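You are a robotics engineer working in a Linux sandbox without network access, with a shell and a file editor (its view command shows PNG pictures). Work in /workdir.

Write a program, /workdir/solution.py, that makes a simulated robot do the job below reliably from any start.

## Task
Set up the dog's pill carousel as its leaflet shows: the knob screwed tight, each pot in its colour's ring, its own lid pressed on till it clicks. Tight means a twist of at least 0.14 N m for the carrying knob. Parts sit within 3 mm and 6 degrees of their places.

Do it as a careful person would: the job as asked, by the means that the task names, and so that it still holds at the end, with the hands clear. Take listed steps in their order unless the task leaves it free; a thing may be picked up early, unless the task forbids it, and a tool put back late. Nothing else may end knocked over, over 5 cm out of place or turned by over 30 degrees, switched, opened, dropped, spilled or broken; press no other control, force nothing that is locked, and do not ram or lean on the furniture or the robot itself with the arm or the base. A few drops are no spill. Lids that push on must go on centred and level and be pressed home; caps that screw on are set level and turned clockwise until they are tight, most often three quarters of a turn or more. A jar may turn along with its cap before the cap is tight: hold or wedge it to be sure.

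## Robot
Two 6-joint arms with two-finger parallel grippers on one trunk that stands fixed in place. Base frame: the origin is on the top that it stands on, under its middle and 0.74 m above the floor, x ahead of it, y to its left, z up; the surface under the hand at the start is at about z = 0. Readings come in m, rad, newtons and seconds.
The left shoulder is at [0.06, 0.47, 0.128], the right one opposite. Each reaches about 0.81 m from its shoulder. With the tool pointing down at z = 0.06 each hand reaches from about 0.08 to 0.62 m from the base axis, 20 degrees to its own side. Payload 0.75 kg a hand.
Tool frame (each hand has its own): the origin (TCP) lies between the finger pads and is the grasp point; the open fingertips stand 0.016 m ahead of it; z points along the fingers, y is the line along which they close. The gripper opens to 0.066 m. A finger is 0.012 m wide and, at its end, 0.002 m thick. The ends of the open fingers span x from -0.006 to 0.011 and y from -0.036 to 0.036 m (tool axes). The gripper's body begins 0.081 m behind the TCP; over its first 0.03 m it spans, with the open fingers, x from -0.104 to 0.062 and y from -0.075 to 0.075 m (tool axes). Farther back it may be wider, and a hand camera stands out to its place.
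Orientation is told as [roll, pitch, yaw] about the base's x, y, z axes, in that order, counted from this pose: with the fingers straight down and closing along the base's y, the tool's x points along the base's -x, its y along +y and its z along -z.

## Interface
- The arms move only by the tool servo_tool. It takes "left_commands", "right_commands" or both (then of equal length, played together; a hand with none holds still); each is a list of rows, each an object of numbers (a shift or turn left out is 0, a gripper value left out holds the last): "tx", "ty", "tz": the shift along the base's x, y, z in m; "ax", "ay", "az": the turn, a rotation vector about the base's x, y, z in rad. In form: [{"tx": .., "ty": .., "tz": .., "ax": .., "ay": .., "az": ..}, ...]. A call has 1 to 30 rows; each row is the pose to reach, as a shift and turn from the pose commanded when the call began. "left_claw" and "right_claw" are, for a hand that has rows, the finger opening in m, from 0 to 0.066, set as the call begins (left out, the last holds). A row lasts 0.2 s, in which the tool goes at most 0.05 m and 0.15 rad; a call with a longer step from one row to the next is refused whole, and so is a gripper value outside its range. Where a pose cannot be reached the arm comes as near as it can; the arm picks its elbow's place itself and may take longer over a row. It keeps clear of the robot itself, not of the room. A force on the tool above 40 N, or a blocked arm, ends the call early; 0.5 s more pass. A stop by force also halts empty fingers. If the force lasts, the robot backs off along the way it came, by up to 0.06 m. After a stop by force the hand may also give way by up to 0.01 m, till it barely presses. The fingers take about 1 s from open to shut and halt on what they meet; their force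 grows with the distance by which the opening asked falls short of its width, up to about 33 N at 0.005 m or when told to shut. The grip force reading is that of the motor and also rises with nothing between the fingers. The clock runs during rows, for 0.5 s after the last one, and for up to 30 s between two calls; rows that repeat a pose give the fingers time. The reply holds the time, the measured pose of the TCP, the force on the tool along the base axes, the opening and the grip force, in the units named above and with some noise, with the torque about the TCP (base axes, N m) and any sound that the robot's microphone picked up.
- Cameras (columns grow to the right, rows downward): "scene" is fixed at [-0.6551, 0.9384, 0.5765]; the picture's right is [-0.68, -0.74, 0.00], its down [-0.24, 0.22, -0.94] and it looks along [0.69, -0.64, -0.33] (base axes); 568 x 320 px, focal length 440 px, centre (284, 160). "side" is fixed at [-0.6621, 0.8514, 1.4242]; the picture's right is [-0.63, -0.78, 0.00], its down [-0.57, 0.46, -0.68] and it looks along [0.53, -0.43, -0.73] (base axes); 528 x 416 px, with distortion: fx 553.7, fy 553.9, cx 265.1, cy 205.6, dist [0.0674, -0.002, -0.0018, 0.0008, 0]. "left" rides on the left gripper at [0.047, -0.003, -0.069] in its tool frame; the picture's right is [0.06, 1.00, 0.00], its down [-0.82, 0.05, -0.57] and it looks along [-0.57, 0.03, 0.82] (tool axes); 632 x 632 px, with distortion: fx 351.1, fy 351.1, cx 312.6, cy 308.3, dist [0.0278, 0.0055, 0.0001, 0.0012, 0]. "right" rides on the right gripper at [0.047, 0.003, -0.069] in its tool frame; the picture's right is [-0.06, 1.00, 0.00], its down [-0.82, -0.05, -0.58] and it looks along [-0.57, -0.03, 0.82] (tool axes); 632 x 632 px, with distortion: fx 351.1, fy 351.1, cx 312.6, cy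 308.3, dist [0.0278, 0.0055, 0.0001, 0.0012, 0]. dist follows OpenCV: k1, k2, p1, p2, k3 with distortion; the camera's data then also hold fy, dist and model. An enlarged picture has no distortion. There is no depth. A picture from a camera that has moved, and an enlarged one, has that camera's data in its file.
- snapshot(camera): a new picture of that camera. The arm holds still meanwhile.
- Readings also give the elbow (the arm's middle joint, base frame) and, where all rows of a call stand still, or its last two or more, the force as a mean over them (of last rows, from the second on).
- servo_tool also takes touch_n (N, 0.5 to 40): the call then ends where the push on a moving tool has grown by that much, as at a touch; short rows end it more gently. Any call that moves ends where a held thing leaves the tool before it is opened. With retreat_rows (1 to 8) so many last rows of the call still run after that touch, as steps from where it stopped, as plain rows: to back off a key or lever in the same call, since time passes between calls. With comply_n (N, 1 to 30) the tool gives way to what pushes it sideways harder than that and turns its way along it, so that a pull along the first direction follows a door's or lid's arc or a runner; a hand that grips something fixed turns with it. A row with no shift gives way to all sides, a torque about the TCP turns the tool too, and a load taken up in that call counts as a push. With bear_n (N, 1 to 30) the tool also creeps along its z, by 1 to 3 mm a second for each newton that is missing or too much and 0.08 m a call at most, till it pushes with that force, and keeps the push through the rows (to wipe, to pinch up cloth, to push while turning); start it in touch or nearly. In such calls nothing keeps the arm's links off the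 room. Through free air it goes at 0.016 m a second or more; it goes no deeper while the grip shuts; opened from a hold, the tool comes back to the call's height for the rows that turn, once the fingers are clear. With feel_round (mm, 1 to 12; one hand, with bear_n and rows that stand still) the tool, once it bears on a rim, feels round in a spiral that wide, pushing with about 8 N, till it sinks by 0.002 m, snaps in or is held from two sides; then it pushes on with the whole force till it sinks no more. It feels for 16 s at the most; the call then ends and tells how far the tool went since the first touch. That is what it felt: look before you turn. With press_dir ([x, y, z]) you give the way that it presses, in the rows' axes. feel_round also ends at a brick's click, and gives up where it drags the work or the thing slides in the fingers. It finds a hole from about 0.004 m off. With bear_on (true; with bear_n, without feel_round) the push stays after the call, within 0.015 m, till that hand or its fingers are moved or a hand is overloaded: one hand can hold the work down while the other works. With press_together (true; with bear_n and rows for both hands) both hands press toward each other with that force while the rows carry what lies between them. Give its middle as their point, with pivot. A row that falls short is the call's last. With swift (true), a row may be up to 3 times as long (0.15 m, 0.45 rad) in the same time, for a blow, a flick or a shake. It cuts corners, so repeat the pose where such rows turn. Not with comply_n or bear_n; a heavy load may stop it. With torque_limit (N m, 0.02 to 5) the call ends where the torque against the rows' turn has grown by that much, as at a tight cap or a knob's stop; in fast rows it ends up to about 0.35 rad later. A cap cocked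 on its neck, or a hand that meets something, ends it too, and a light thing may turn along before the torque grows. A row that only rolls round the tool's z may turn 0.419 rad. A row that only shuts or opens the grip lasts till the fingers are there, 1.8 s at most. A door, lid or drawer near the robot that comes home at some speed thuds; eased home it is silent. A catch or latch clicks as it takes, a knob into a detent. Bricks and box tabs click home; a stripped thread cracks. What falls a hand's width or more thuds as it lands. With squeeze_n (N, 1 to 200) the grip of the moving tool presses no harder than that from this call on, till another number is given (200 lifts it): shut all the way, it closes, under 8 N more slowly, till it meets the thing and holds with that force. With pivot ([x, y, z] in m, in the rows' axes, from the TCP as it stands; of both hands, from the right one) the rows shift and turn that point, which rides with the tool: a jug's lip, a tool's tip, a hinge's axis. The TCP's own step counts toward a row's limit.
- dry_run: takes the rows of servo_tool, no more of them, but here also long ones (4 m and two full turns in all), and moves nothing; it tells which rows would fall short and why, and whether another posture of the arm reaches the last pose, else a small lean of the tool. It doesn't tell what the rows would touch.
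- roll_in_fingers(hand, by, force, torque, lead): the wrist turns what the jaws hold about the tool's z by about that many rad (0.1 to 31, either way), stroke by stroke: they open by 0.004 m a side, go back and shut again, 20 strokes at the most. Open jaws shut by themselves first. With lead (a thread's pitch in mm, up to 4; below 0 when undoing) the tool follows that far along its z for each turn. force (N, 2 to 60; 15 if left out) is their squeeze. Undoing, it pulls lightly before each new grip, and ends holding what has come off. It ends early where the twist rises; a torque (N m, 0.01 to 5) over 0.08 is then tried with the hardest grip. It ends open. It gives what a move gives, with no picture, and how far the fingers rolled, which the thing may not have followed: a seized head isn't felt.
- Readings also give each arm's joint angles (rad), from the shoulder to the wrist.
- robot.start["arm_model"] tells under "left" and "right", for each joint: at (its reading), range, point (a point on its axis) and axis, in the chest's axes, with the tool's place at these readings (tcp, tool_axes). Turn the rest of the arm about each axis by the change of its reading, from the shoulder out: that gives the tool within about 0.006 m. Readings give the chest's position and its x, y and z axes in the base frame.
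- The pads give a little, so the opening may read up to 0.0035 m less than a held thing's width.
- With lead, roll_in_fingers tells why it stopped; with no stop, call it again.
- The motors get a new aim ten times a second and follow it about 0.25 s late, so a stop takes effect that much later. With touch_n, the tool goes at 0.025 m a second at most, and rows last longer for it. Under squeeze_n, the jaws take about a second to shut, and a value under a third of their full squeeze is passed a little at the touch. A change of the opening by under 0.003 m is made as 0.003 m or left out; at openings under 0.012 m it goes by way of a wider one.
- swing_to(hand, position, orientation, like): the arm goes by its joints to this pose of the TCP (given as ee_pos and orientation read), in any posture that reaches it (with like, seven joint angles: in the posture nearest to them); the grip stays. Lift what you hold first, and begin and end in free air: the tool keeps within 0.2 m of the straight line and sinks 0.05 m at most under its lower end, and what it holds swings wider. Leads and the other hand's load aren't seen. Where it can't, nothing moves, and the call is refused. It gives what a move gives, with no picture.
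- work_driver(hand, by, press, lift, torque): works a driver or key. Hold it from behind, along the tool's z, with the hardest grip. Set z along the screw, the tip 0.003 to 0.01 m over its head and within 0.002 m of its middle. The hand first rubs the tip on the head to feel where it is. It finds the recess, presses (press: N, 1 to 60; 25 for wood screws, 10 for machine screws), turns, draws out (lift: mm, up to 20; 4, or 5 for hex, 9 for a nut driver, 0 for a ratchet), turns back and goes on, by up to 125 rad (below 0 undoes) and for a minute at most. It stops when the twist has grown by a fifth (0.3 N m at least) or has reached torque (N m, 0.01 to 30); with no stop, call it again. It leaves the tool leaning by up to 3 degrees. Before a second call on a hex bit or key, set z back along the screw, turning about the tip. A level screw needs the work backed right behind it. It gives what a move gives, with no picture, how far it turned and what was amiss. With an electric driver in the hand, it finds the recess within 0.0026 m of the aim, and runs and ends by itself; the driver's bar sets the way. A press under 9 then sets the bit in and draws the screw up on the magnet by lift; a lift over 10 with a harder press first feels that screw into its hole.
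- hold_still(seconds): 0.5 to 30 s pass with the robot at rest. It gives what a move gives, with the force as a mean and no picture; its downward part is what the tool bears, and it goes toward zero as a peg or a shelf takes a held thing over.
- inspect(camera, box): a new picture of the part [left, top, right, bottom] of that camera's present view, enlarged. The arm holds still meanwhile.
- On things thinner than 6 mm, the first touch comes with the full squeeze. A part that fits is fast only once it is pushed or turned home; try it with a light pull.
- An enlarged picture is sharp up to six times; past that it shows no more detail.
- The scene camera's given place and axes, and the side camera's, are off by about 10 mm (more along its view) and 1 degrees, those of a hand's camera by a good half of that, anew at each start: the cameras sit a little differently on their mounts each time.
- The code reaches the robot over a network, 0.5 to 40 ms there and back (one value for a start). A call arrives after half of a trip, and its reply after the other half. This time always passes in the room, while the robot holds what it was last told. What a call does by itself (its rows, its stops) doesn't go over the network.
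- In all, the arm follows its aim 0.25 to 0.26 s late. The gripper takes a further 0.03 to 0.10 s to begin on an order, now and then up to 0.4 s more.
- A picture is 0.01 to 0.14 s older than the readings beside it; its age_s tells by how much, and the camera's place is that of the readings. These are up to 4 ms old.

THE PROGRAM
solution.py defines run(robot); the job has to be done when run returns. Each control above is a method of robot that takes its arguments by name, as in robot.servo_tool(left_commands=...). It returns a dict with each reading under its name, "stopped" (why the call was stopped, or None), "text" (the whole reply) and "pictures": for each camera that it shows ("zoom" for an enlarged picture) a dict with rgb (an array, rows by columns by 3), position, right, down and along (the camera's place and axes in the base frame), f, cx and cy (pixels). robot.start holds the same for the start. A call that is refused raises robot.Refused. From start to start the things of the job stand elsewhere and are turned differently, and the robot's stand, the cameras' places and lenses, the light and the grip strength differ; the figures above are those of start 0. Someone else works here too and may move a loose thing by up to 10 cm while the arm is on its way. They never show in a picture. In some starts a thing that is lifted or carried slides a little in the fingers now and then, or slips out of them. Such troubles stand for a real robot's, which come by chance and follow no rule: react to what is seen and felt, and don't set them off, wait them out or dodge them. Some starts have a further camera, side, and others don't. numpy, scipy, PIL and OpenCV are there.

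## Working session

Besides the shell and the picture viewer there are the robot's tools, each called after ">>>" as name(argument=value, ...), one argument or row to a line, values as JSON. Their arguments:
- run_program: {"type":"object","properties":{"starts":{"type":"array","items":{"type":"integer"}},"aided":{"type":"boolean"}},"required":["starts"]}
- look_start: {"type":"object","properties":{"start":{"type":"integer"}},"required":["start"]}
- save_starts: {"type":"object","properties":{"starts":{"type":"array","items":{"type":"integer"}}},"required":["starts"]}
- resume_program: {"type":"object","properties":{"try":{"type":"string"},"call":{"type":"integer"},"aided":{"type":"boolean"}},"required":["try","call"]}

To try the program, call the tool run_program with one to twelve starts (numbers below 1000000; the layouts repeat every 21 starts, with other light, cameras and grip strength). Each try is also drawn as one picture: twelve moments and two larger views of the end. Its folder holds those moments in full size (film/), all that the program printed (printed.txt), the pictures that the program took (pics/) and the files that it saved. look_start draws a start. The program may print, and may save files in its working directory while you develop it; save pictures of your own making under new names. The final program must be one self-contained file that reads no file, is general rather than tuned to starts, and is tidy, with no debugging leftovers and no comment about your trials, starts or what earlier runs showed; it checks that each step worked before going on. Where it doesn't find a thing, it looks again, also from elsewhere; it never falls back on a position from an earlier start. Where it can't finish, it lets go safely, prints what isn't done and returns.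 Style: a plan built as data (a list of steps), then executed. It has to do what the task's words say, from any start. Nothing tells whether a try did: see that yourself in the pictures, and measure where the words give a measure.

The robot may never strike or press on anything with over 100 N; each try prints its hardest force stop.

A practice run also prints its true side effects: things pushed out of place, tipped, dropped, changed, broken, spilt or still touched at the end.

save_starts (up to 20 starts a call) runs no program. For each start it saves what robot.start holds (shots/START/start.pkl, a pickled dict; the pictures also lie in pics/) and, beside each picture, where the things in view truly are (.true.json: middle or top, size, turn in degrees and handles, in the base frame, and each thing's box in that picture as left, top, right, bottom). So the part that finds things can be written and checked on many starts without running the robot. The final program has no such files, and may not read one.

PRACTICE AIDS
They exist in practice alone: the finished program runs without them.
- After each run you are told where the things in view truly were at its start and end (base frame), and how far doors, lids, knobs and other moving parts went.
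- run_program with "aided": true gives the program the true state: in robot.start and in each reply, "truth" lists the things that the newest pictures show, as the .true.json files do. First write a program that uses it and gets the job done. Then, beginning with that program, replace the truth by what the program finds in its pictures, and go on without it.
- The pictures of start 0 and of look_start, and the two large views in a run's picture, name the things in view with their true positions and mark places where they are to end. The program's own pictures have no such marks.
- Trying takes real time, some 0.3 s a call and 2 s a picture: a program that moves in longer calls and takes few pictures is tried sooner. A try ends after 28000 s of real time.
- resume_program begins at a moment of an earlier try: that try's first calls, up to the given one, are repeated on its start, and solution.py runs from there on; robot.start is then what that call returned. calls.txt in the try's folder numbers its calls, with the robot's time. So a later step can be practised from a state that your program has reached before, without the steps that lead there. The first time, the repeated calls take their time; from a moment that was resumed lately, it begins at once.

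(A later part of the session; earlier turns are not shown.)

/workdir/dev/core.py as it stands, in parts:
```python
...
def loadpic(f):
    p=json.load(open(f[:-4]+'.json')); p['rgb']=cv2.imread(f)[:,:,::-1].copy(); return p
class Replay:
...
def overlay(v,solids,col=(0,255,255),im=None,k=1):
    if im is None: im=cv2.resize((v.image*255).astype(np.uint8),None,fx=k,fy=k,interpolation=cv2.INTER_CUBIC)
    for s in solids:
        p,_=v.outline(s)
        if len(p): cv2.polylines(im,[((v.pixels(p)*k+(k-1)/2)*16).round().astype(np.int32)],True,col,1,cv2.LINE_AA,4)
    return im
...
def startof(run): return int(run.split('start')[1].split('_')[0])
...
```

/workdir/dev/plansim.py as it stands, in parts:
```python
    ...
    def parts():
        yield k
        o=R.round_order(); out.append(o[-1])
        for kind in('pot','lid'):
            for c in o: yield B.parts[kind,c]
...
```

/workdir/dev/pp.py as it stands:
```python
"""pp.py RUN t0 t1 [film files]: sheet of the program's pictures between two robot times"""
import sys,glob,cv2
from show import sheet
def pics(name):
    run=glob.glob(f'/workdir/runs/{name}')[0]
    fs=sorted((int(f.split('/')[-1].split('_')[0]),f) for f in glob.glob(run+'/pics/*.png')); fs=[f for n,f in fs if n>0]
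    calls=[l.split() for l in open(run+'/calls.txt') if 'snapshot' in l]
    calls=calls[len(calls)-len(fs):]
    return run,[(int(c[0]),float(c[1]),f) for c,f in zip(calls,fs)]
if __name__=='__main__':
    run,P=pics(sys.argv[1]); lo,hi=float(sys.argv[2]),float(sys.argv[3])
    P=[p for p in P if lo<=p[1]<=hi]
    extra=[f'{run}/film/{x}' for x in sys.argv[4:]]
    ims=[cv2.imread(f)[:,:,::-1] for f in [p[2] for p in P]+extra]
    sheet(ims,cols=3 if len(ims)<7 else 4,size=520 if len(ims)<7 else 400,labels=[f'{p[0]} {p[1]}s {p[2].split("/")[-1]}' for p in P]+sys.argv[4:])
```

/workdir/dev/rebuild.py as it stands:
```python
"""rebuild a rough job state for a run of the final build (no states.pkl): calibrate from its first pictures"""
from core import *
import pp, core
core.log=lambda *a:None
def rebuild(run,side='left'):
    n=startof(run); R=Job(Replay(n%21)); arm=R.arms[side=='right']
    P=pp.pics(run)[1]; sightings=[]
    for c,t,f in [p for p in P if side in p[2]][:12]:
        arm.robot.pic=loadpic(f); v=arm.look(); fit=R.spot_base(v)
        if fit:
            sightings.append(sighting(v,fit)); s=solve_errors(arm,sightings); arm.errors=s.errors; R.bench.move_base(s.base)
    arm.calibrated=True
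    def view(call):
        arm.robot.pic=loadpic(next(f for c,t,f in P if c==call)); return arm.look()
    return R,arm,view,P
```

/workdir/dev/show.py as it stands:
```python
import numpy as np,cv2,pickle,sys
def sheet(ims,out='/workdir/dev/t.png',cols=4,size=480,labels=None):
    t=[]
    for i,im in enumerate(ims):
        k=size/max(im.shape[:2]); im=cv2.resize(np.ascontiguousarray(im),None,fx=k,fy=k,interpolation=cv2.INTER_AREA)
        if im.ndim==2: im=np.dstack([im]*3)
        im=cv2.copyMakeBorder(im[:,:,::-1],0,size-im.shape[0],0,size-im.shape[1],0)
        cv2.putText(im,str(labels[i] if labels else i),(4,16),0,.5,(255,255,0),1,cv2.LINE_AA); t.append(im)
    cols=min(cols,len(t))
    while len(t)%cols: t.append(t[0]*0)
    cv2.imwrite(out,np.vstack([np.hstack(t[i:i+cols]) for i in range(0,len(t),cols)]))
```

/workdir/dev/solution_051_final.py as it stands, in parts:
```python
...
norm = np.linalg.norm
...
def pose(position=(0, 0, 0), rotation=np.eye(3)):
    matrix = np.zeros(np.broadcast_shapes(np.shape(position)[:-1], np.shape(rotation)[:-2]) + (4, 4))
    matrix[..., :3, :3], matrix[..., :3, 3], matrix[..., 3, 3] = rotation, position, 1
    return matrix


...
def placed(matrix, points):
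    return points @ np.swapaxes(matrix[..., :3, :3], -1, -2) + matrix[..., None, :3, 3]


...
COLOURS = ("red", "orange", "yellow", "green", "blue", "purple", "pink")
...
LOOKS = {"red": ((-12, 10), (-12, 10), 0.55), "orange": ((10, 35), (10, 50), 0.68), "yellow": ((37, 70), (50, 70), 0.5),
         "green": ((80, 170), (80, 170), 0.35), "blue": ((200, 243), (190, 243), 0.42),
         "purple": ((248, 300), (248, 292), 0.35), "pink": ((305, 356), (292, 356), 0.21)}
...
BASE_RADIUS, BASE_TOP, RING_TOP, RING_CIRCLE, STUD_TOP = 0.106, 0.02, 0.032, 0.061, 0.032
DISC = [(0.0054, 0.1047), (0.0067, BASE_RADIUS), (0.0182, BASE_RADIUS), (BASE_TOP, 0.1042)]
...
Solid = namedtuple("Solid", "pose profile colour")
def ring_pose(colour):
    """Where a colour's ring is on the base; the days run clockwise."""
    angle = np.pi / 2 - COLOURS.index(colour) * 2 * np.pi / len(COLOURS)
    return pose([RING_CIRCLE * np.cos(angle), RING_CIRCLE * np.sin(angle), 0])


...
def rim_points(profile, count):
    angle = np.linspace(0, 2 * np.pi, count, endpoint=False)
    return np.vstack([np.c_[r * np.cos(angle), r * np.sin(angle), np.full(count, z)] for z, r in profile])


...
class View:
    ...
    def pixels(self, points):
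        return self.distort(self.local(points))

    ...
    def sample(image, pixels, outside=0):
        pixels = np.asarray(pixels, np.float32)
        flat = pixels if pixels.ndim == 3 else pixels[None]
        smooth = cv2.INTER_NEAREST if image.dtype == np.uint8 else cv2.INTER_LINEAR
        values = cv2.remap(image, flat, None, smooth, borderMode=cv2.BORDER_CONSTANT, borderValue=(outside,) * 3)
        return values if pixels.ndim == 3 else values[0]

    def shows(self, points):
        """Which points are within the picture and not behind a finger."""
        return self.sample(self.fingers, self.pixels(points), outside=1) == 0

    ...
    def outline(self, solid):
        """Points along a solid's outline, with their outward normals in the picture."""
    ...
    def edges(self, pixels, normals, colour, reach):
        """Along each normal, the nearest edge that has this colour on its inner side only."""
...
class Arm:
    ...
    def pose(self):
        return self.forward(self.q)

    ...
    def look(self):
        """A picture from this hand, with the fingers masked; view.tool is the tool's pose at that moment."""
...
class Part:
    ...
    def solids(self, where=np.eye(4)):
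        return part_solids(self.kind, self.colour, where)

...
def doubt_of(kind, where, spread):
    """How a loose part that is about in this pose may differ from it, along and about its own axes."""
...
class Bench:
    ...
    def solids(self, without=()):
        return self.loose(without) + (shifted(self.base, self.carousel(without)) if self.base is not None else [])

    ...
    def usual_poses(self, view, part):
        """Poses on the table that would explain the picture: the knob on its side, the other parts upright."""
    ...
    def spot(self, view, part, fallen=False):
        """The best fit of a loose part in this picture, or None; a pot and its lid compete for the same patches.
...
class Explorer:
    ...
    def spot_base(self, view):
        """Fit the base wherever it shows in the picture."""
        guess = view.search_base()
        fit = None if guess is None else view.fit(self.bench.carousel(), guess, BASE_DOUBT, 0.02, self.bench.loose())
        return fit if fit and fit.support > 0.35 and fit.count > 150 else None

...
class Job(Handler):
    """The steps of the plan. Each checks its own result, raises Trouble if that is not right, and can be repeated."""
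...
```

View /workdir/runs/051_start166/film.png

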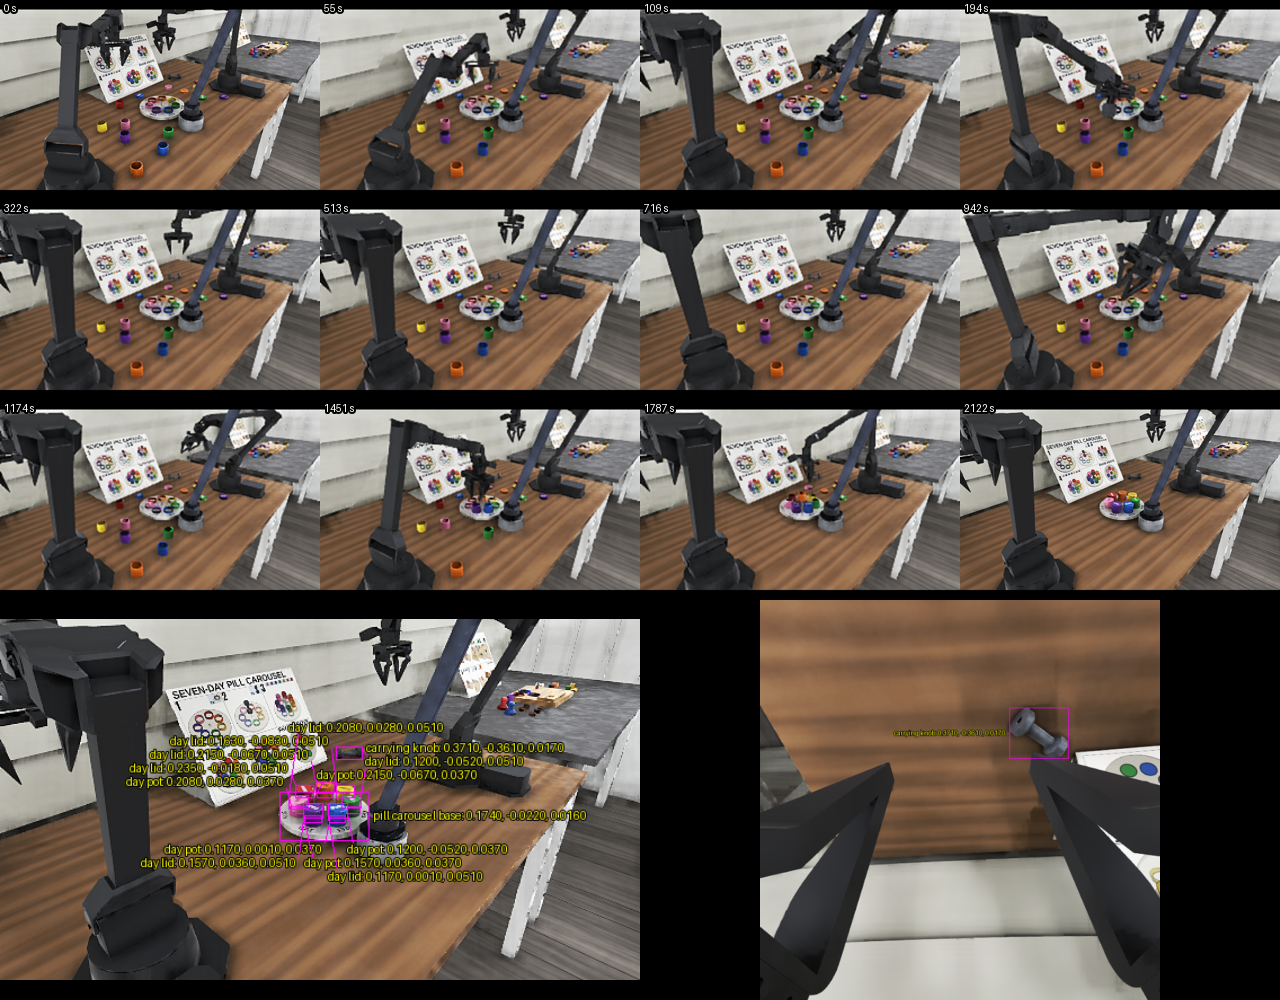

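```bash
cd /workdir/dev; python - <<'E'
import pp
run,P=pp.pics('051_start166')
print([(c,t,f.split('/')[-1][:-4].split('_')[1][0]) for c,t,f in P if t<620])
E
python pp.py 051_start166 195 345
```

```text
[(4, 3.8, 'l'), (6, 8.7, 'l'), (8, 11.1, 'l'), (10, 13.3, 'l'), (12, 15.2, 'l'), (14, 17.6, 'l'), (16, 24.4, 'l'), (20, 38.9, 'l'), (22, 42.9, 'l'), (25, 55.4, 'l'), (27, 60.5, 'l'), (30, 68.0, 'l'), (32, 73.2, 'l'), (35, 85.3, 'l'), (38, 95.6, 'r'), (40, 97.4, 'r'), (42, 99.8, 'r'), (44, 102.0, 'r'), (47, 109.5, 'r'), (51, 124.4, 'r'), (53, 128.6, 'r'), (55, 134.8, 'r'), (58, 143.7, 'r'), (60, 150.2, 'r'), (63, 162.3, 'r'), (66, 175.7, 'r'), (69, 183.8, 'l'), (70, 184.1, 'l'), (72, 188.1, 'l'), (74, 194.4, 'l'), (78, 208.9, 'l'), (80, 212.0, 'l'), (83, 222.9, 'l'), (86, 230.5, 'l'), (88, 236.2, 'l'), (90, 238.8, 'l'), (93, 247.5, 'r'), (95, 252.2, 'r'), (97, 254.8, 'r'), (99, 257.6, 'r'), (101, 260.1, 'r'), (103, 263.4, 'r'), (105, 266.4, 'r'), (108, 274.0, 'l'), (110, 276.7, 'l'), (112, 279.3, 'l'), (114, 281.9, 'l'), (116, 284.9, 'l'), (118, 288.0, 'l'), (122, 301.4, 'r'), (128, 313.0, 'r'), (130, 316.2, 'r'), (132, 322.4, 'r'), (135, 330.4, 'r'), (141, 340.9, 'r'), (143, 343.8, 'r'), (145, 350.1, 'r'), (148, 358.0, 'r'), (154, 367.7, 'r'), (156, 370.8, 'r'), (158, 376.6, 'r'), (161, 387.7, 'r'), (163, 392.0, 'r'), (165, 396.2, 'r'), (167, 400.2, 'r'), (169, 404.8, 'r'), (171, 409.6, 'r'), (173, 416.4, 'r'), (176, 428.3, 'l'), (178, 431.2, 'l'), (180, 434.7, 'l'), (182, 440.5, 'l'), (184, 444.1, 'l'), (186, 451.9, 'l'), (191, 464.4, 'r'), (193, 467.5, 'r'), (195, 473.9, 'r'), (197, 483.1, 'r'), (200, 493.6, 'r'), (202, 497.6, 'r'), (204, 501.9, 'r'), (208, 516.1, 'r'), (214, 529.7, 'r'), (216, 532.5, 'r'), (219, 539.1, 'r'), (225, 550.7, 'r'), (227, 553.8, 'r'), (229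, 560.1, 'r'), (231, 565.8, 'r'), (233, 571.4, 'r'), (235, 575.4, 'r'), (237, 579.6, 'r'), (239, 584.0, 'r'), (241, 588.1, 'r'), (243, 596.0, 'r'), (246, 604.6, 'l'), (248, 608.2, 'l'), (250, 611.8, 'l'), (252, 617.6, 'l')]
```

View /workdir/dev/t.png

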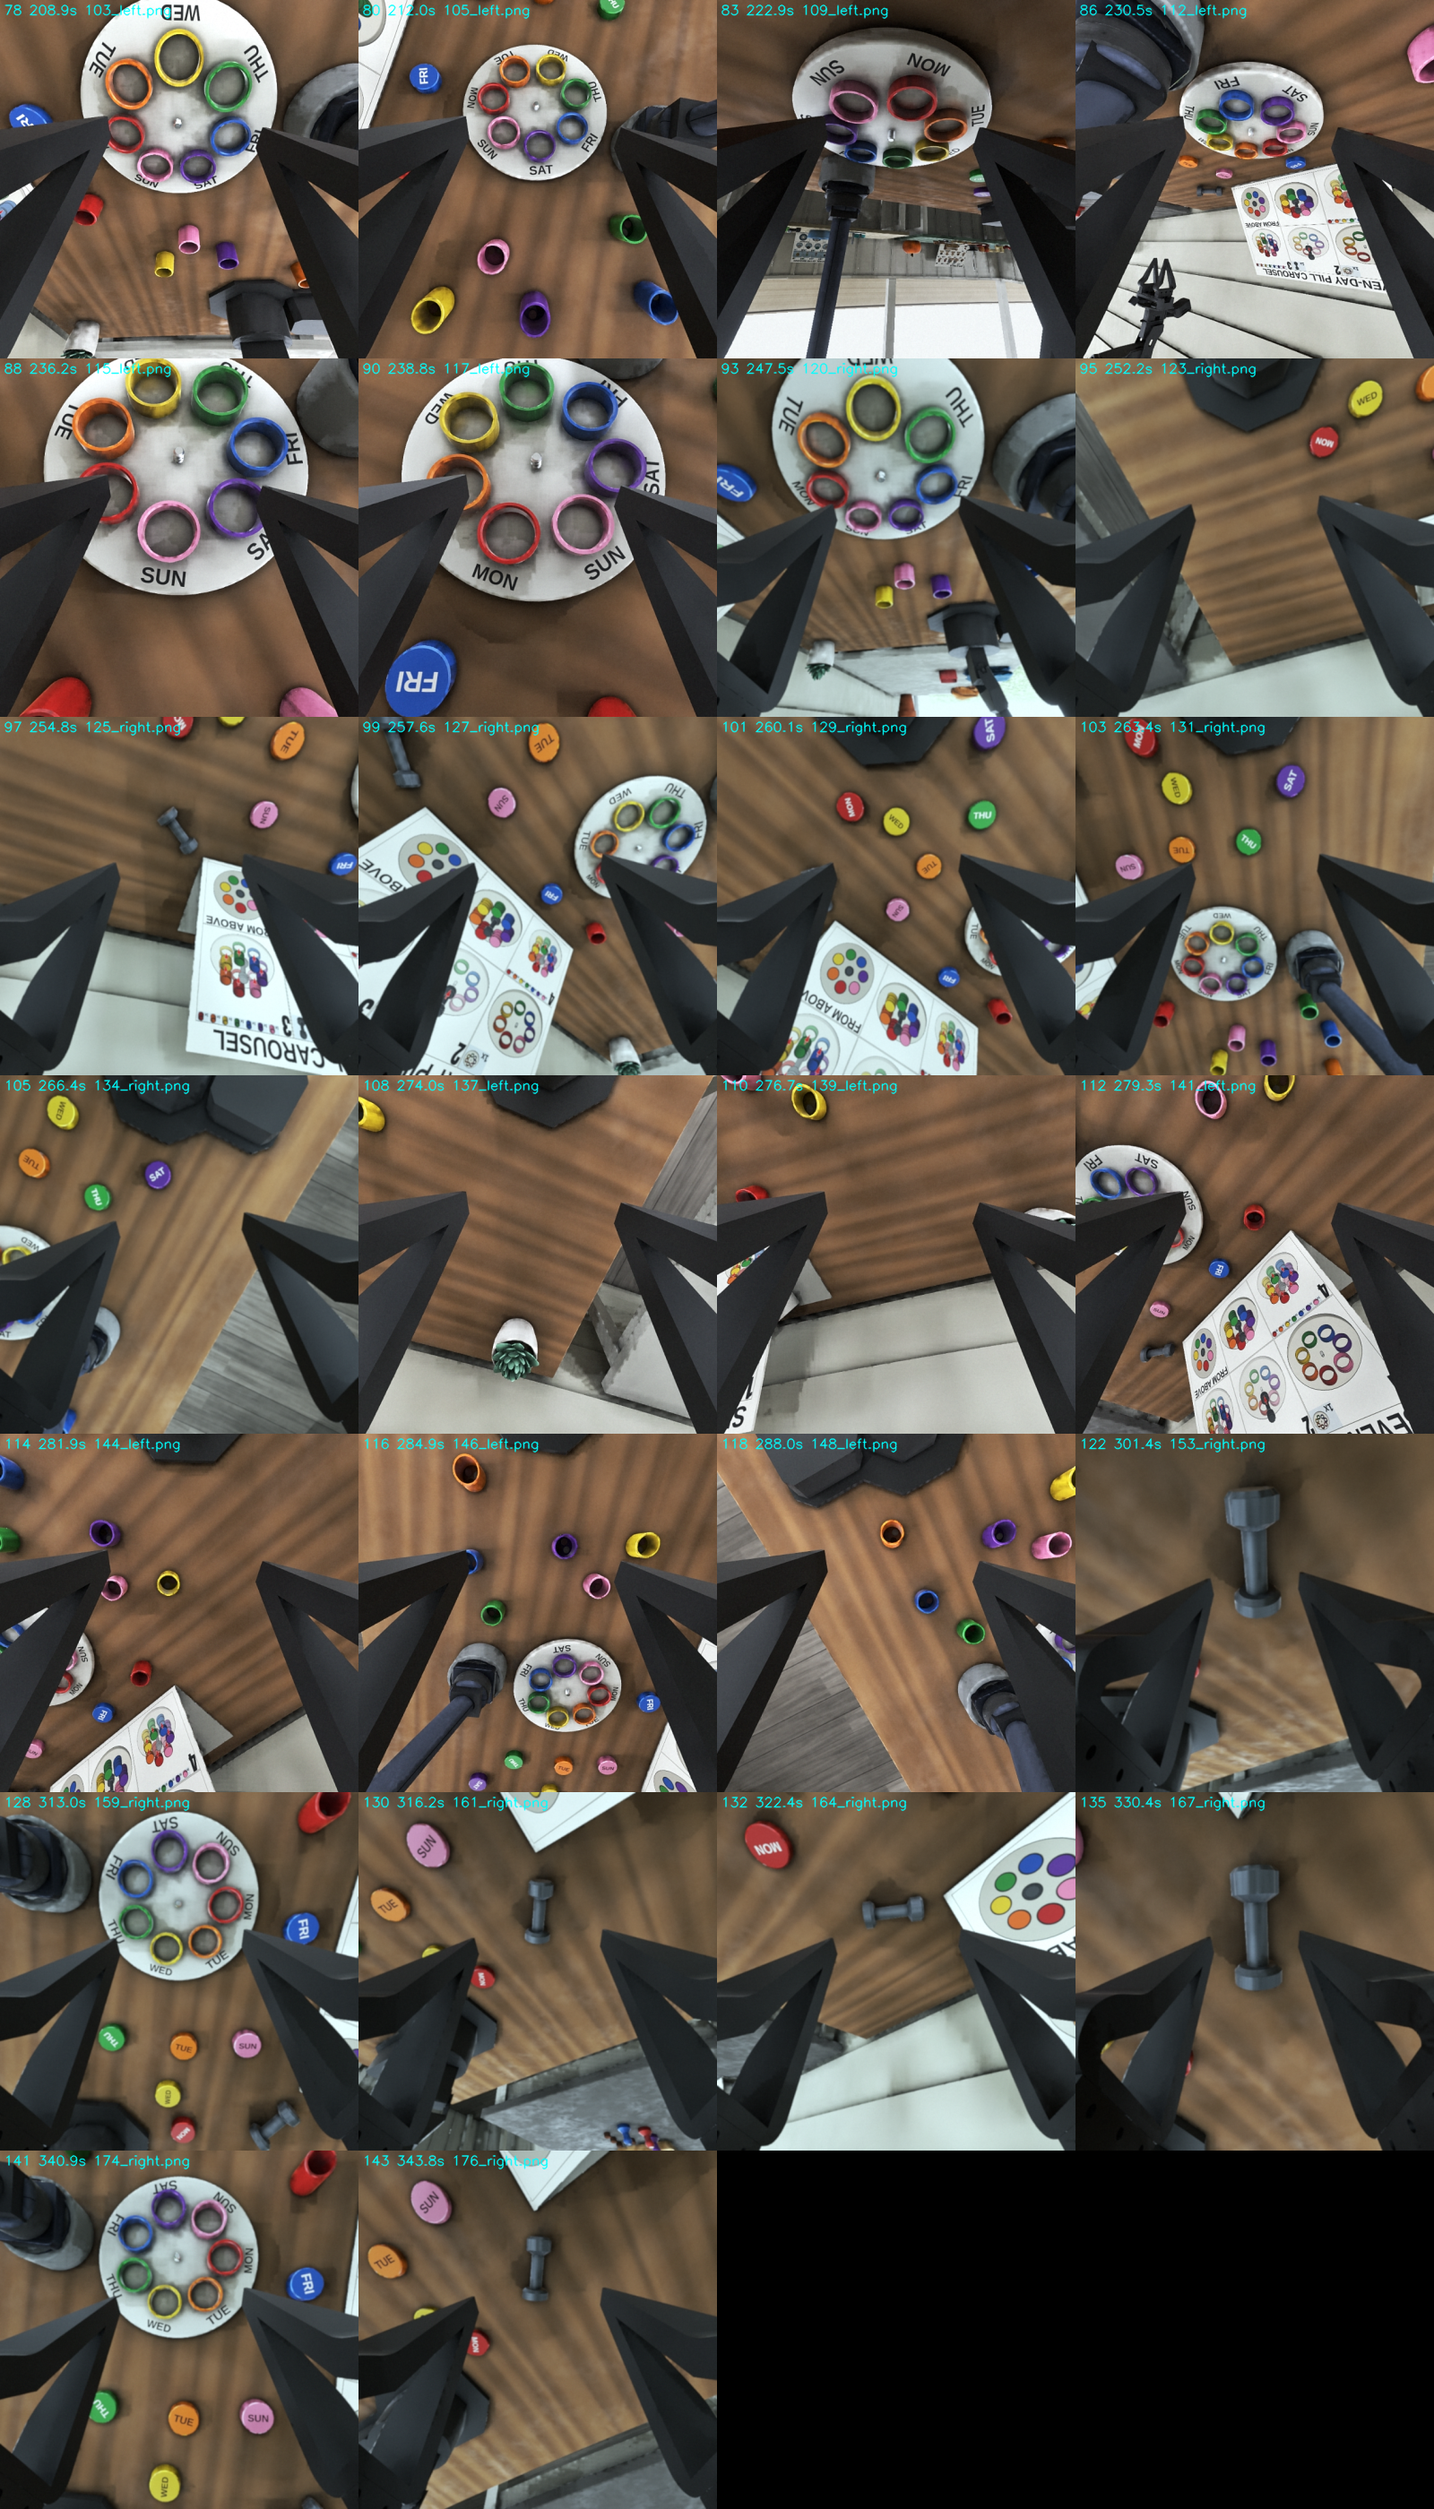

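```bash
cd /workdir/dev; cat > t.py <<'E'
from rebuild import *
from show import sheet
run='051_start166'
R,arm,view,P=rebuild(run,'right'); print(arm.errors.round(3),R.bench.base[:3,3])
ims=[]
for c in (122,135,130,132):
    v=view(c); im=(v.image*255).astype(np.uint8); h,s,val=cv2.split(cv2.cvtColor(v.image,cv2.COLOR_RGB2HSV))
    m=np.dstack([v.masks['table'],v.masks['grey'],v.masks['blue']])*255
    fit=R.bench.spot(v,R.bench.parts['knob','grey'],fallen=True); print(c,fit and (round(fit.support,2),fit.count,fit.pose[:3,3].round(3)))
    ims+=[im,m,np.dstack([np.clip(s*400,0,255).astype(np.uint8)]*3)]
    if c==122:
        for name,(x,y) in dict(knob=(312,130),shaft=(312,220),left=(262,200),right=(380,180),far=(100,100)).items(): print(name,(v.image[y,x]*255).round(),h[y,x].round(),s[y,x].round(2))
sheet(ims,cols=3,size=420)
E
python t.py
```

```text
[-0.     0.007 -0.008 -0.094 -0.018  0.01  -0.001 -0.    -0.011 -0.001  0.002  0.002 -0.001  0.002  0.001] [ 0.1932179  -0.02888837 -0.        ]
122 None
knob [58. 69. 77.] 205.0 0.24
shaft [ 90. 107. 121.] 207.0 0.25
left [63. 55. 42.] 36.0 0.33
right [65. 56. 43.] 36.0 0.35
far [94. 80. 65.] 31.0 0.31
135 None
130 None
132 None
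```

View /workdir/dev/t.png

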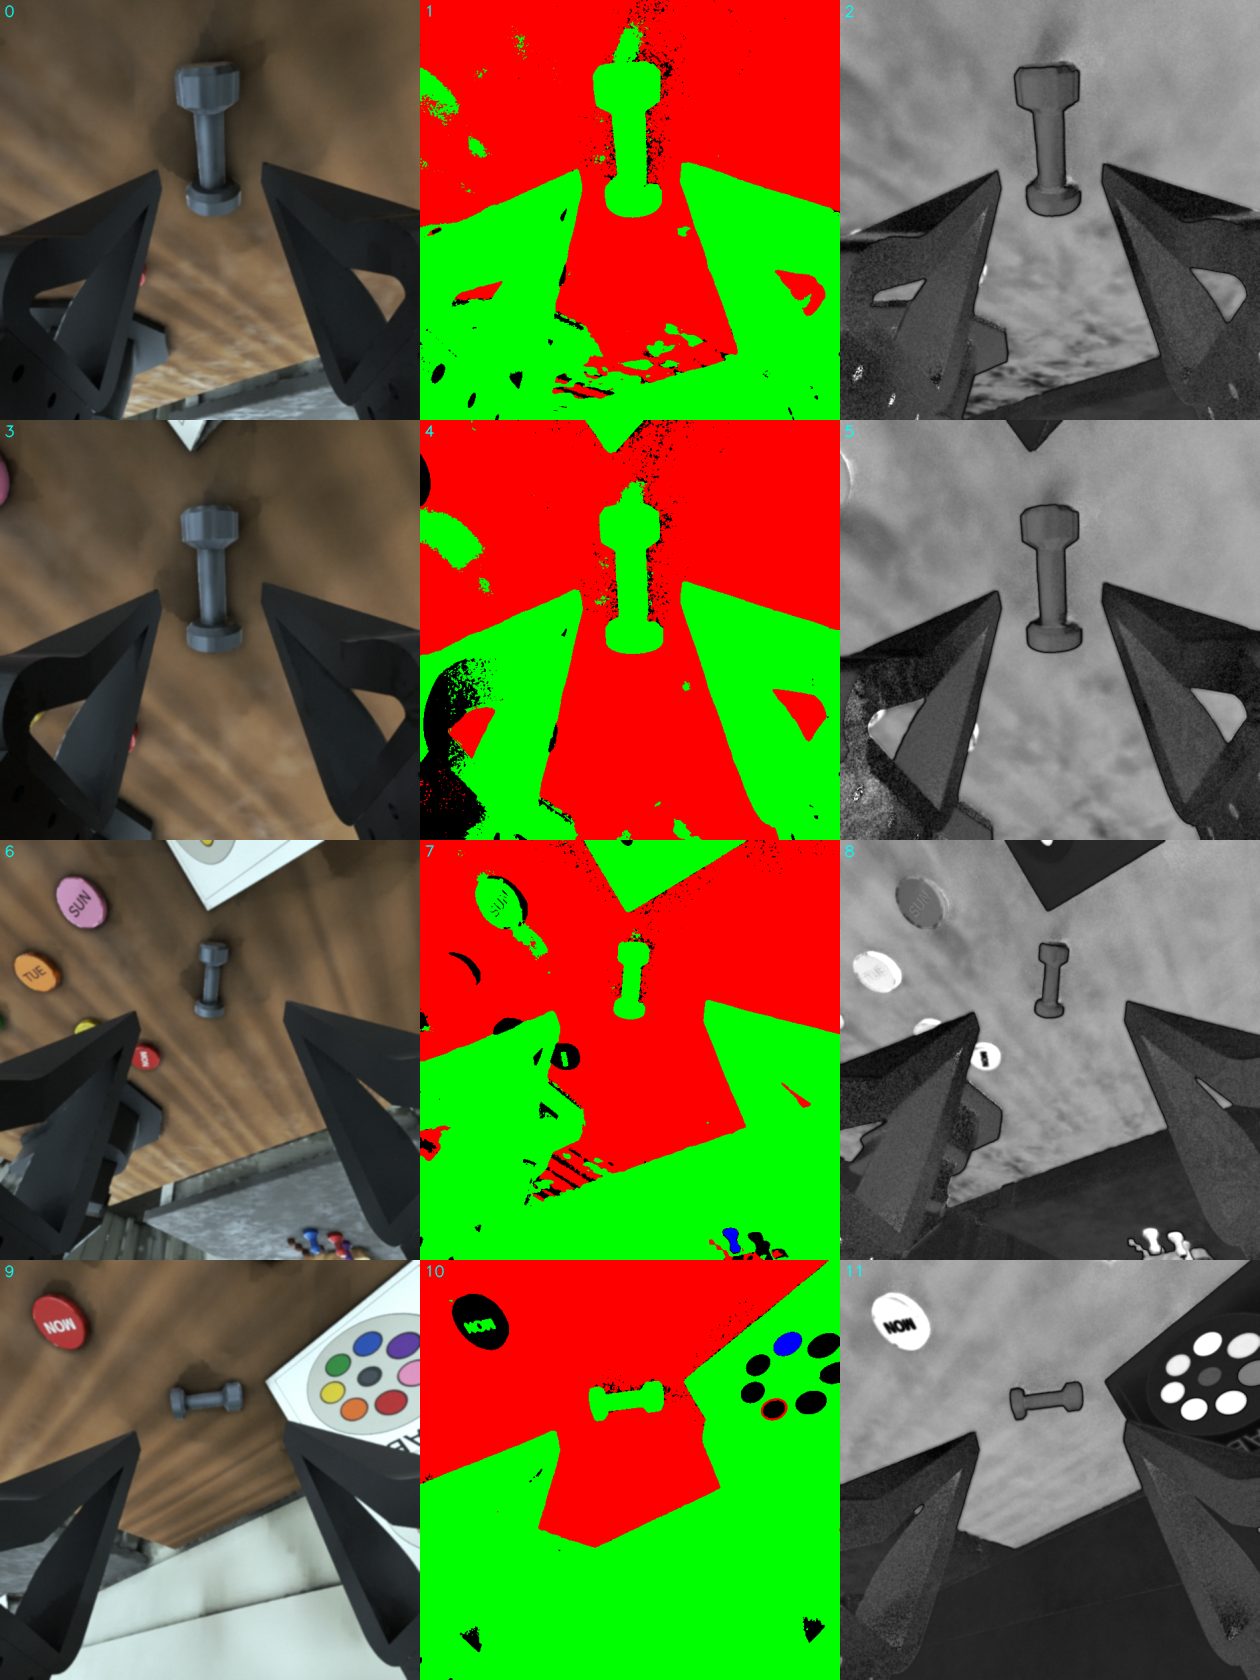

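```bash
cd /workdir/dev; cat > t.py <<'E'
from rebuild import *
from show import sheet
run='051_start166'
R,arm,view,P=rebuild(run,'right'); knob=R.bench.parts['knob','grey']
ims=[]
for c in (122,135,130,132):
    v=view(c)
    G=list(R.bench.usual_poses(v,knob)); F=[v.fit(knob.solids(),g,doubt_of('knob',g,.01),.008,[]) for g in G]
    print(c,[(round(f.support,2),int(f.count),f.pose[:2,3].round(3).tolist()) for f in F])
    f=max(F,key=lambda f:f.support); S=knob.solids(f.pose); im=overlay(v,S,k=3)
    st=[]
    for s in S:
        p,n=v.outline(s); px=v.pixels(p); paces=np.arange(-7,7.01,.5); L=px[:,None]+n[:,None]*paces[None,:,None]
        sh=v.sample(v.image,L); sl=norm(sh[:,2:]-sh[:,:-2],axis=2); k=sl[:,8:-8].argmax(1)+9; r=np.arange(len(k)); g=v.sample(v.masks['grey'],L)
        st.append(np.c_[sl[r,k-1],g[r,k+4]==0,g[r,k+6]==0])
        e,ok=v.edges(px,n,'grey',2)
        for a,o in zip(px,ok): cv2.circle(im,tuple(int(x) for x in a*3+1),3,(0,255,0) if o else (255,0,0),-1)
    st=np.vstack(st); print('  slope pct',np.percentile(st[:,0],[10,25,50,75,90]).round(3),'outer ok',st[:,1:].mean(0).round(2))
    m=(v.pixels(f.pose[:3,3]+f.pose[:3,2]*.04)*3).astype(int); h=450 if c in(122,135) else 250
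    ims.append(im[max(m[1]-h,0):m[1]+h,max(m[0]-h,0):m[0]+h])
sheet(ims,cols=2,size=600)
E
python t.py; cat recall.py; ls ../shots | wc -l; ls ../runs | wc -l; df -h /workdir | tail -1; nproc
```

```text
122 [(np.float64(0.36), 39, [0.331, -0.61]), (np.float64(0.36), 42, [0.302, -0.685]), (np.float64(0.33), 42, [0.35, -0.56]), (np.float64(0.36), 45, [0.321, -0.635]), (np.float64(0.11), 199, [0.401, -0.345]), (np.float64(0.26), 202, [0.354, -0.404])]
  slope pct [0.003 0.004 0.005 0.008 0.196] outer ok [0.14 0.15]
135 [(np.float64(0.08), 197, [0.402, -0.344]), (np.float64(0.24), 201, [0.354, -0.404]), (np.float64(0.4), 62, [0.362, -0.535]), (np.float64(0.19), 64, [0.331, -0.606]), (np.float64(0.19), 63, [0.258, -0.401]), (np.float64(0.08), 74, [0.191, -0.448])]
  slope pct [0.003 0.004 0.006 0.009 0.162] outer ok [0.16 0.19]
130 [(np.float64(0.19), 99, [0.402, -0.343]), (np.float64(0.37), 99, [0.354, -0.403]), (np.float64(0.07), 123, [0.415, -0.286]), (np.float64(0.07), 126, [0.396, -0.357]), (np.float64(0.12), 132, [0.322, -0.224]), (np.float64(0.07), 130, [0.314, -0.298])]
  slope pct [0.028 0.047 0.072 0.1   0.144] outer ok [0.29 0.62]
132 [(np.float64(0.17), 103, [0.4, -0.346]), (np.float64(0.41), 103, [0.353, -0.404]), (np.float64(0.12), 52, [0.619, -0.505]), (np.float64(0.1), 51, [0.625, -0.575]), (np.float64(0.09), 53, [0.623, -0.556]), (np.float64(0.07), 46, [0.621, -0.627])]
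  slope pct [0.035 0.046 0.07  0.097 0.117] outer ok [0.37 0.68]
"""recall.py [kinds]: how often loose parts that are in view are found in the survey pictures of earlier runs"""
import sys,collections,core
from core import *
from multiprocessing import Pool
core.log=lambda *a:None
kinds=sys.argv[1].split(',')
def one(run):
    cv2.setNumThreads(1)
    S=states(run); tags=[s[1] for s in S]
    try: i=tags.index('survey the table'); j=tags.index('have the base within reach')
    except ValueError: return []
    ref=S[j][2]['parts']; out=[]
    for n,side,s in S[i+1:j]:
        if side not in('left','right'): continue
        R=job_at(run,s); arm=R.arms[side=='right']; arm.robot.pic=loadpic(picfile(run,n)); v=arm.look()
        for k,p in R.bench.parts.items():
            if p.kind not in kinds or ref[k]['pose'] is None: continue
            T=ref[k]['pose']; pts=np.vstack([placed(T,rim_points(pr,12)) for pr in SHAPES[p.kind]])
            vis=v.shows(pts).mean() if (v.local(pts)[:,2]>0).all() else 0; d=norm(v.local(T[:3,3]))
            t0=time.time(); f=R.bench.spot(v,p); dt=time.time()-t0
            err=None if f is None else norm((f.pose-T)[:3,3])
            out.append((run,n,k,vis,d,err,f and f.support,dt))
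    return out
if __name__=='__main__':
    runs=[os.path.basename(d) for d in sorted(glob.glob('/workdir/runs/03[034]_*'))]
    rows=sum(Pool(2).map(one,runs),[])
    c=collections.defaultdict(lambda:[0,0,0])
    for run,n,k,vis,d,err,sup,dt in rows:
        good=err is not None and err<.03
        if vis>.9 and d<.5:
            c[k][0]+=1; c[k][1]+=good
            if not good and len(sys.argv)>2: print('miss',run,n,k,round(d,2))
        elif good: c[k][2]+=1
        if err is not None and not good: print('FALSE',run,n,k,round(err,3),round(sup,2),round(vis,2))
    for k,(a,b,e) in c.items(): print(k,f'{b}/{a} +{e}',end='; ')
    print('\ntime',round(np.mean([r[-1] for r in rows]),3))
100
181
/dev/vda        252G   19G   63G  24% /
2
```

View /workdir/dev/t.png

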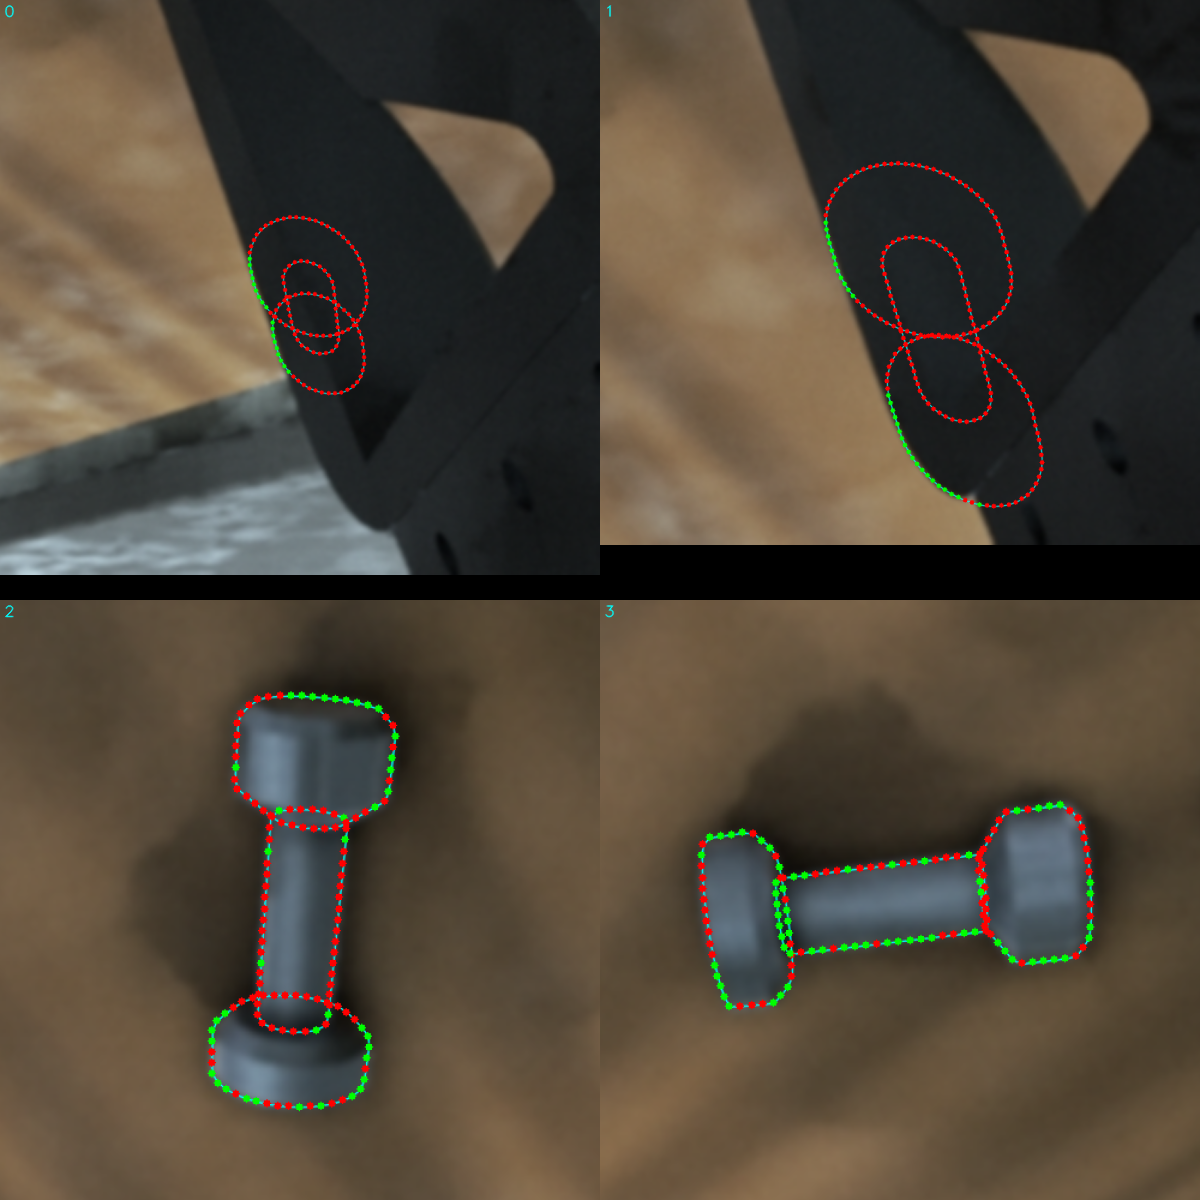

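```bash
cd /workdir/dev; cat > cams.py <<'E'
"""white point, blur, table and ring colours of each hand camera, from the first pictures of the base"""
import core,pp
from core import *
from multiprocessing import Pool
core.log=lambda *a:None
def one(run):
    cv2.setNumThreads(1); out=[]
    try: P=pp.pics(run)[1]
    except Exception: return out
    R=Job(Replay(startof(run)%21))
    for arm in R.arms:
        rows=[]
        for c,t,f in [p for p in P if arm.side in p[2]][:12]:
            arm.robot.pic=pic=loadpic(f); v=arm.look(); fit=R.spot_base(v)
            if not fit or fit.support<.6: continue
            def col(pts):
                ok=v.shows(pts); return np.median(v.sample(v.image,v.pixels(pts))[ok],0) if ok.sum()>10 else np.full(3,np.nan)
            white=col(placed(fit.pose,rim_points([(BASE_TOP,.1),(BASE_TOP,.02),(BASE_TOP,.027)],40)))
            table=col(placed(fit.pose,rim_points([(0,.135),(0,.15)],40)))
            rings=[col(placed(fit.pose@ring_pose(k),rim_points([(RING_TOP,.0203)],40))) for k in COLOURS]
            p,n=v.outline(Solid(fit.pose,DISC,'white')); px=v.pixels(p); e,ok=v.edges(px,n,'white',2)
            paces=np.arange(-6,6.01,.5); sh=v.sample(v.image,e[ok][:,None]+n[ok][:,None]*paces[None,:,None])[...,2]
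            blur=np.percentile((sh[:,:3].mean(1)-sh[:,-3:].mean(1))/np.maximum(sh[:,11]-sh[:,13],1e-3)/2.5,30)
            rows.append((white,table,np.array(rings),blur,f))
            if len(rows)>=5: break
        if rows: out.append((run,arm.side,rows))
    return out
if __name__=='__main__':
    seen={}
    for d in sorted(glob.glob('/workdir/runs/0[2-5]*_start*')):
        r=os.path.basename(d)
        if len(glob.glob(d+'/pics/*.png'))>60 and r not in('050_start156',) and int(r[:3])>=28 and not 42<=int(r[:3])<=48: seen[startof(r)]=r
    print(len(seen),flush=True)
    pickle.dump(sum(Pool(2).map(one,list(seen.values()),1),[]),open('cams.pkl','wb'))
E
OMP_NUM_THREADS=1 timeout 570 python cams.py; cat > t.py <<'E'
from core import *
D=pickle.load(open('cams.pkl','rb')); print(len(D))
W=np.array([np.nanmedian([r[0]/r[0][1] for r in rows],0) for _,_,rows in D]); V=np.array([np.nanmedian([r[0].max() for r in rows]) for _,_,rows in D]); B=np.array([np.median([r[3] for r in rows]) for _,_,rows in D])
pc=[0,2,10,50,90,98,100]
print('R/G',np.percentile(W[:,0],pc).round(3)); print('B/G',np.percentile(W[:,2],pc).round(3)); print('R/B',np.percentile(W[:,0]/W[:,2],pc).round(3)); print('V',np.percentile(V,pc).round(2)); print('blur',np.percentile(B,pc).round(2))
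for i in list(np.argsort(W[:,0]/W[:,2])[:6])+list(np.argsort(-W[:,0]/W[:,2])[:4])+list(np.argsort(-B)[:5]): print(D[i][0],D[i][1],W[i].round(3),V[i].round(2),B[i].round(2))
print([(W[i].round(3),B[i]) for i in range(len(D)) if '166' in D[i][0]])
E
python t.py
```

```text
112
224
R/G [0.909 0.955 0.982 1.012 1.061 1.094 1.176]
B/G [0.894 0.915 0.929 0.973 1.003 1.021 1.069]
R/B [0.891 0.942 0.985 1.041 1.132 1.178 1.315]
V [0.58 0.62 0.67 0.77 0.86 0.92 0.96]
blur [0.7  0.74 0.79 0.93 1.16 1.23 1.29]
030_start52 left [0.93  1.    1.043] 0.92 1.02
051_start166 right [0.909 1.    0.997] 0.74 1.11
037_start135 right [0.988 1.    1.069] 0.71 0.99
034_start119 left [0.94  1.    1.009] 0.75 1.19
041_start158 left [0.95  1.    1.016] 0.8 0.9
038_start19 left [0.957 1.    1.008] 0.83 1.2
051_start163 left [1.176 1.    0.894] 0.79 0.89
037_start132 left [1.125 1.    0.919] 0.91 1.18
051_start167 left [1.12  1.    0.922] 0.73 0.95
041_start152 left [1.066 1.    0.898] 0.78 0.82
037_start129 right [0.996 1.    0.955] 0.73 1.29
033_start71 right [1.006 1.    0.992] 0.76 1.28
039_start142 right [0.999 1.    1.002] 0.83 1.25
029_start31 left [1.058 1.    0.933] 0.74 1.24
041_start151 right [0.966 1.    0.994] 0.8 1.24
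[(array([0.989, 1.   , 0.989], dtype=float32), np.float32(0.8112156)), (array([0.909, 1.   , 0.997], dtype=float32), np.float32(1.1113094))]
```

```bash
cd /workdir/dev; cat > t.py <<'E'
from core import *
D=pickle.load(open('cams.pkl','rb'))
W=np.array([np.nanmedian([r[0]/r[0][1] for r in rows],0) for _,_,rows in D]); M=np.median(W,0); print(M)
sd=np.array([np.nanstd([r[0][0]/r[0][2] for r in rows]) for _,_,rows in D]); print('R/B spread within a camera',np.percentile(sd,[50,90,99,100]).round(3))
def hsv(x): return cv2.cvtColor(np.array(x,np.float32)[None],cv2.COLOR_RGB2HSV)[0]
pc=[0,2,50,98,100]
for k,name in enumerate(('table',)+COLOURS):
    C=np.array([np.nanmedian([(r[1] if k==0 else r[2][k-1]) for r in rows],0) for _,_,rows in D]); ok=np.isfinite(C).all(1)&(C.max(1)<.95)
    for tag,X in (('raw',C),('wb ',C*M/W)):
        h=hsv(X[ok]); hh=np.where(h[:,0]>340,h[:,0]-360,h[:,0]) if name=='red' else h[:,0]
        print(f'{name:7}',tag,'hue',np.percentile(hh,pc).round(0),'sat',np.percentile(h[:,1],pc).round(2), LOOKS.get(name,''))
E
python t.py
```

```text
[1.0123844 1.        0.9730494]
R/B spread within a camera [0.007 0.014 0.02  0.036]
table   raw hue [19. 21. 25. 29. 33.] sat [0.38 0.4  0.48 0.55 0.59] 
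table   wb  hue [20. 23. 25. 28. 32.] sat [0.42 0.44 0.47 0.51 0.52] 
red     raw hue [-4. -1.  1.  3.  4.] sat [0.58 0.62 0.7  0.76 0.77] ((-12, 10), (-12, 10), 0.55)
red     wb  hue [0. 0. 1. 2. 3.] sat [0.6  0.63 0.7  0.75 0.76] ((-12, 10), (-12, 10), 0.55)
orange  raw hue [18. 21. 25. 32. 35.] sat [0.62 0.65 0.73 0.79 0.81] ((10, 35), (10, 50), 0.68)
orange  wb  hue [20. 21. 25. 32. 35.] sat [0.65 0.65 0.72 0.78 0.79] ((10, 35), (10, 50), 0.68)
yellow  raw hue [42. 47. 52. 57. 61.] sat [0.54 0.58 0.67 0.74 0.78] ((37, 70), (50, 70), 0.5)
yellow  wb  hue [48. 49. 52. 55. 57.] sat [0.56 0.6  0.67 0.72 0.74] ((37, 70), (50, 70), 0.5)
green   raw hue [109. 117. 126. 132. 138.] sat [0.42 0.46 0.53 0.59 0.61] ((80, 170), (80, 170), 0.35)
green   wb  hue [120. 122. 126. 128. 134.] sat [0.41 0.46 0.53 0.59 0.61] ((80, 170), (80, 170), 0.35)
blue    raw hue [208. 215. 221. 225. 227.] sat [0.55 0.58 0.67 0.74 0.75] ((200, 243), (190, 243), 0.42)
blue    wb  hue [207. 214. 221. 225. 227.] sat [0.55 0.58 0.67 0.74 0.75] ((200, 243), (190, 243), 0.42)
purple  raw hue [256. 259. 268. 280. 284.] sat [0.4  0.45 0.57 0.63 0.64] ((248, 300), (248, 292), 0.35)
purple  wb  hue [261. 263. 267. 275. 281.] sat [0.37 0.45 0.58 0.63 0.63] ((248, 300), (248, 292), 0.35)
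pink    raw hue [300. 315. 331. 343. 344.] sat [0.19 0.21 0.3  0.39 0.45] ((305, 356), (292, 356), 0.21)
pink    wb  hue [317. 325. 331. 336. 343.] sat [0.17 0.21 0.3  0.37 0.39] ((305, 356), (292, 356), 0.21)
```

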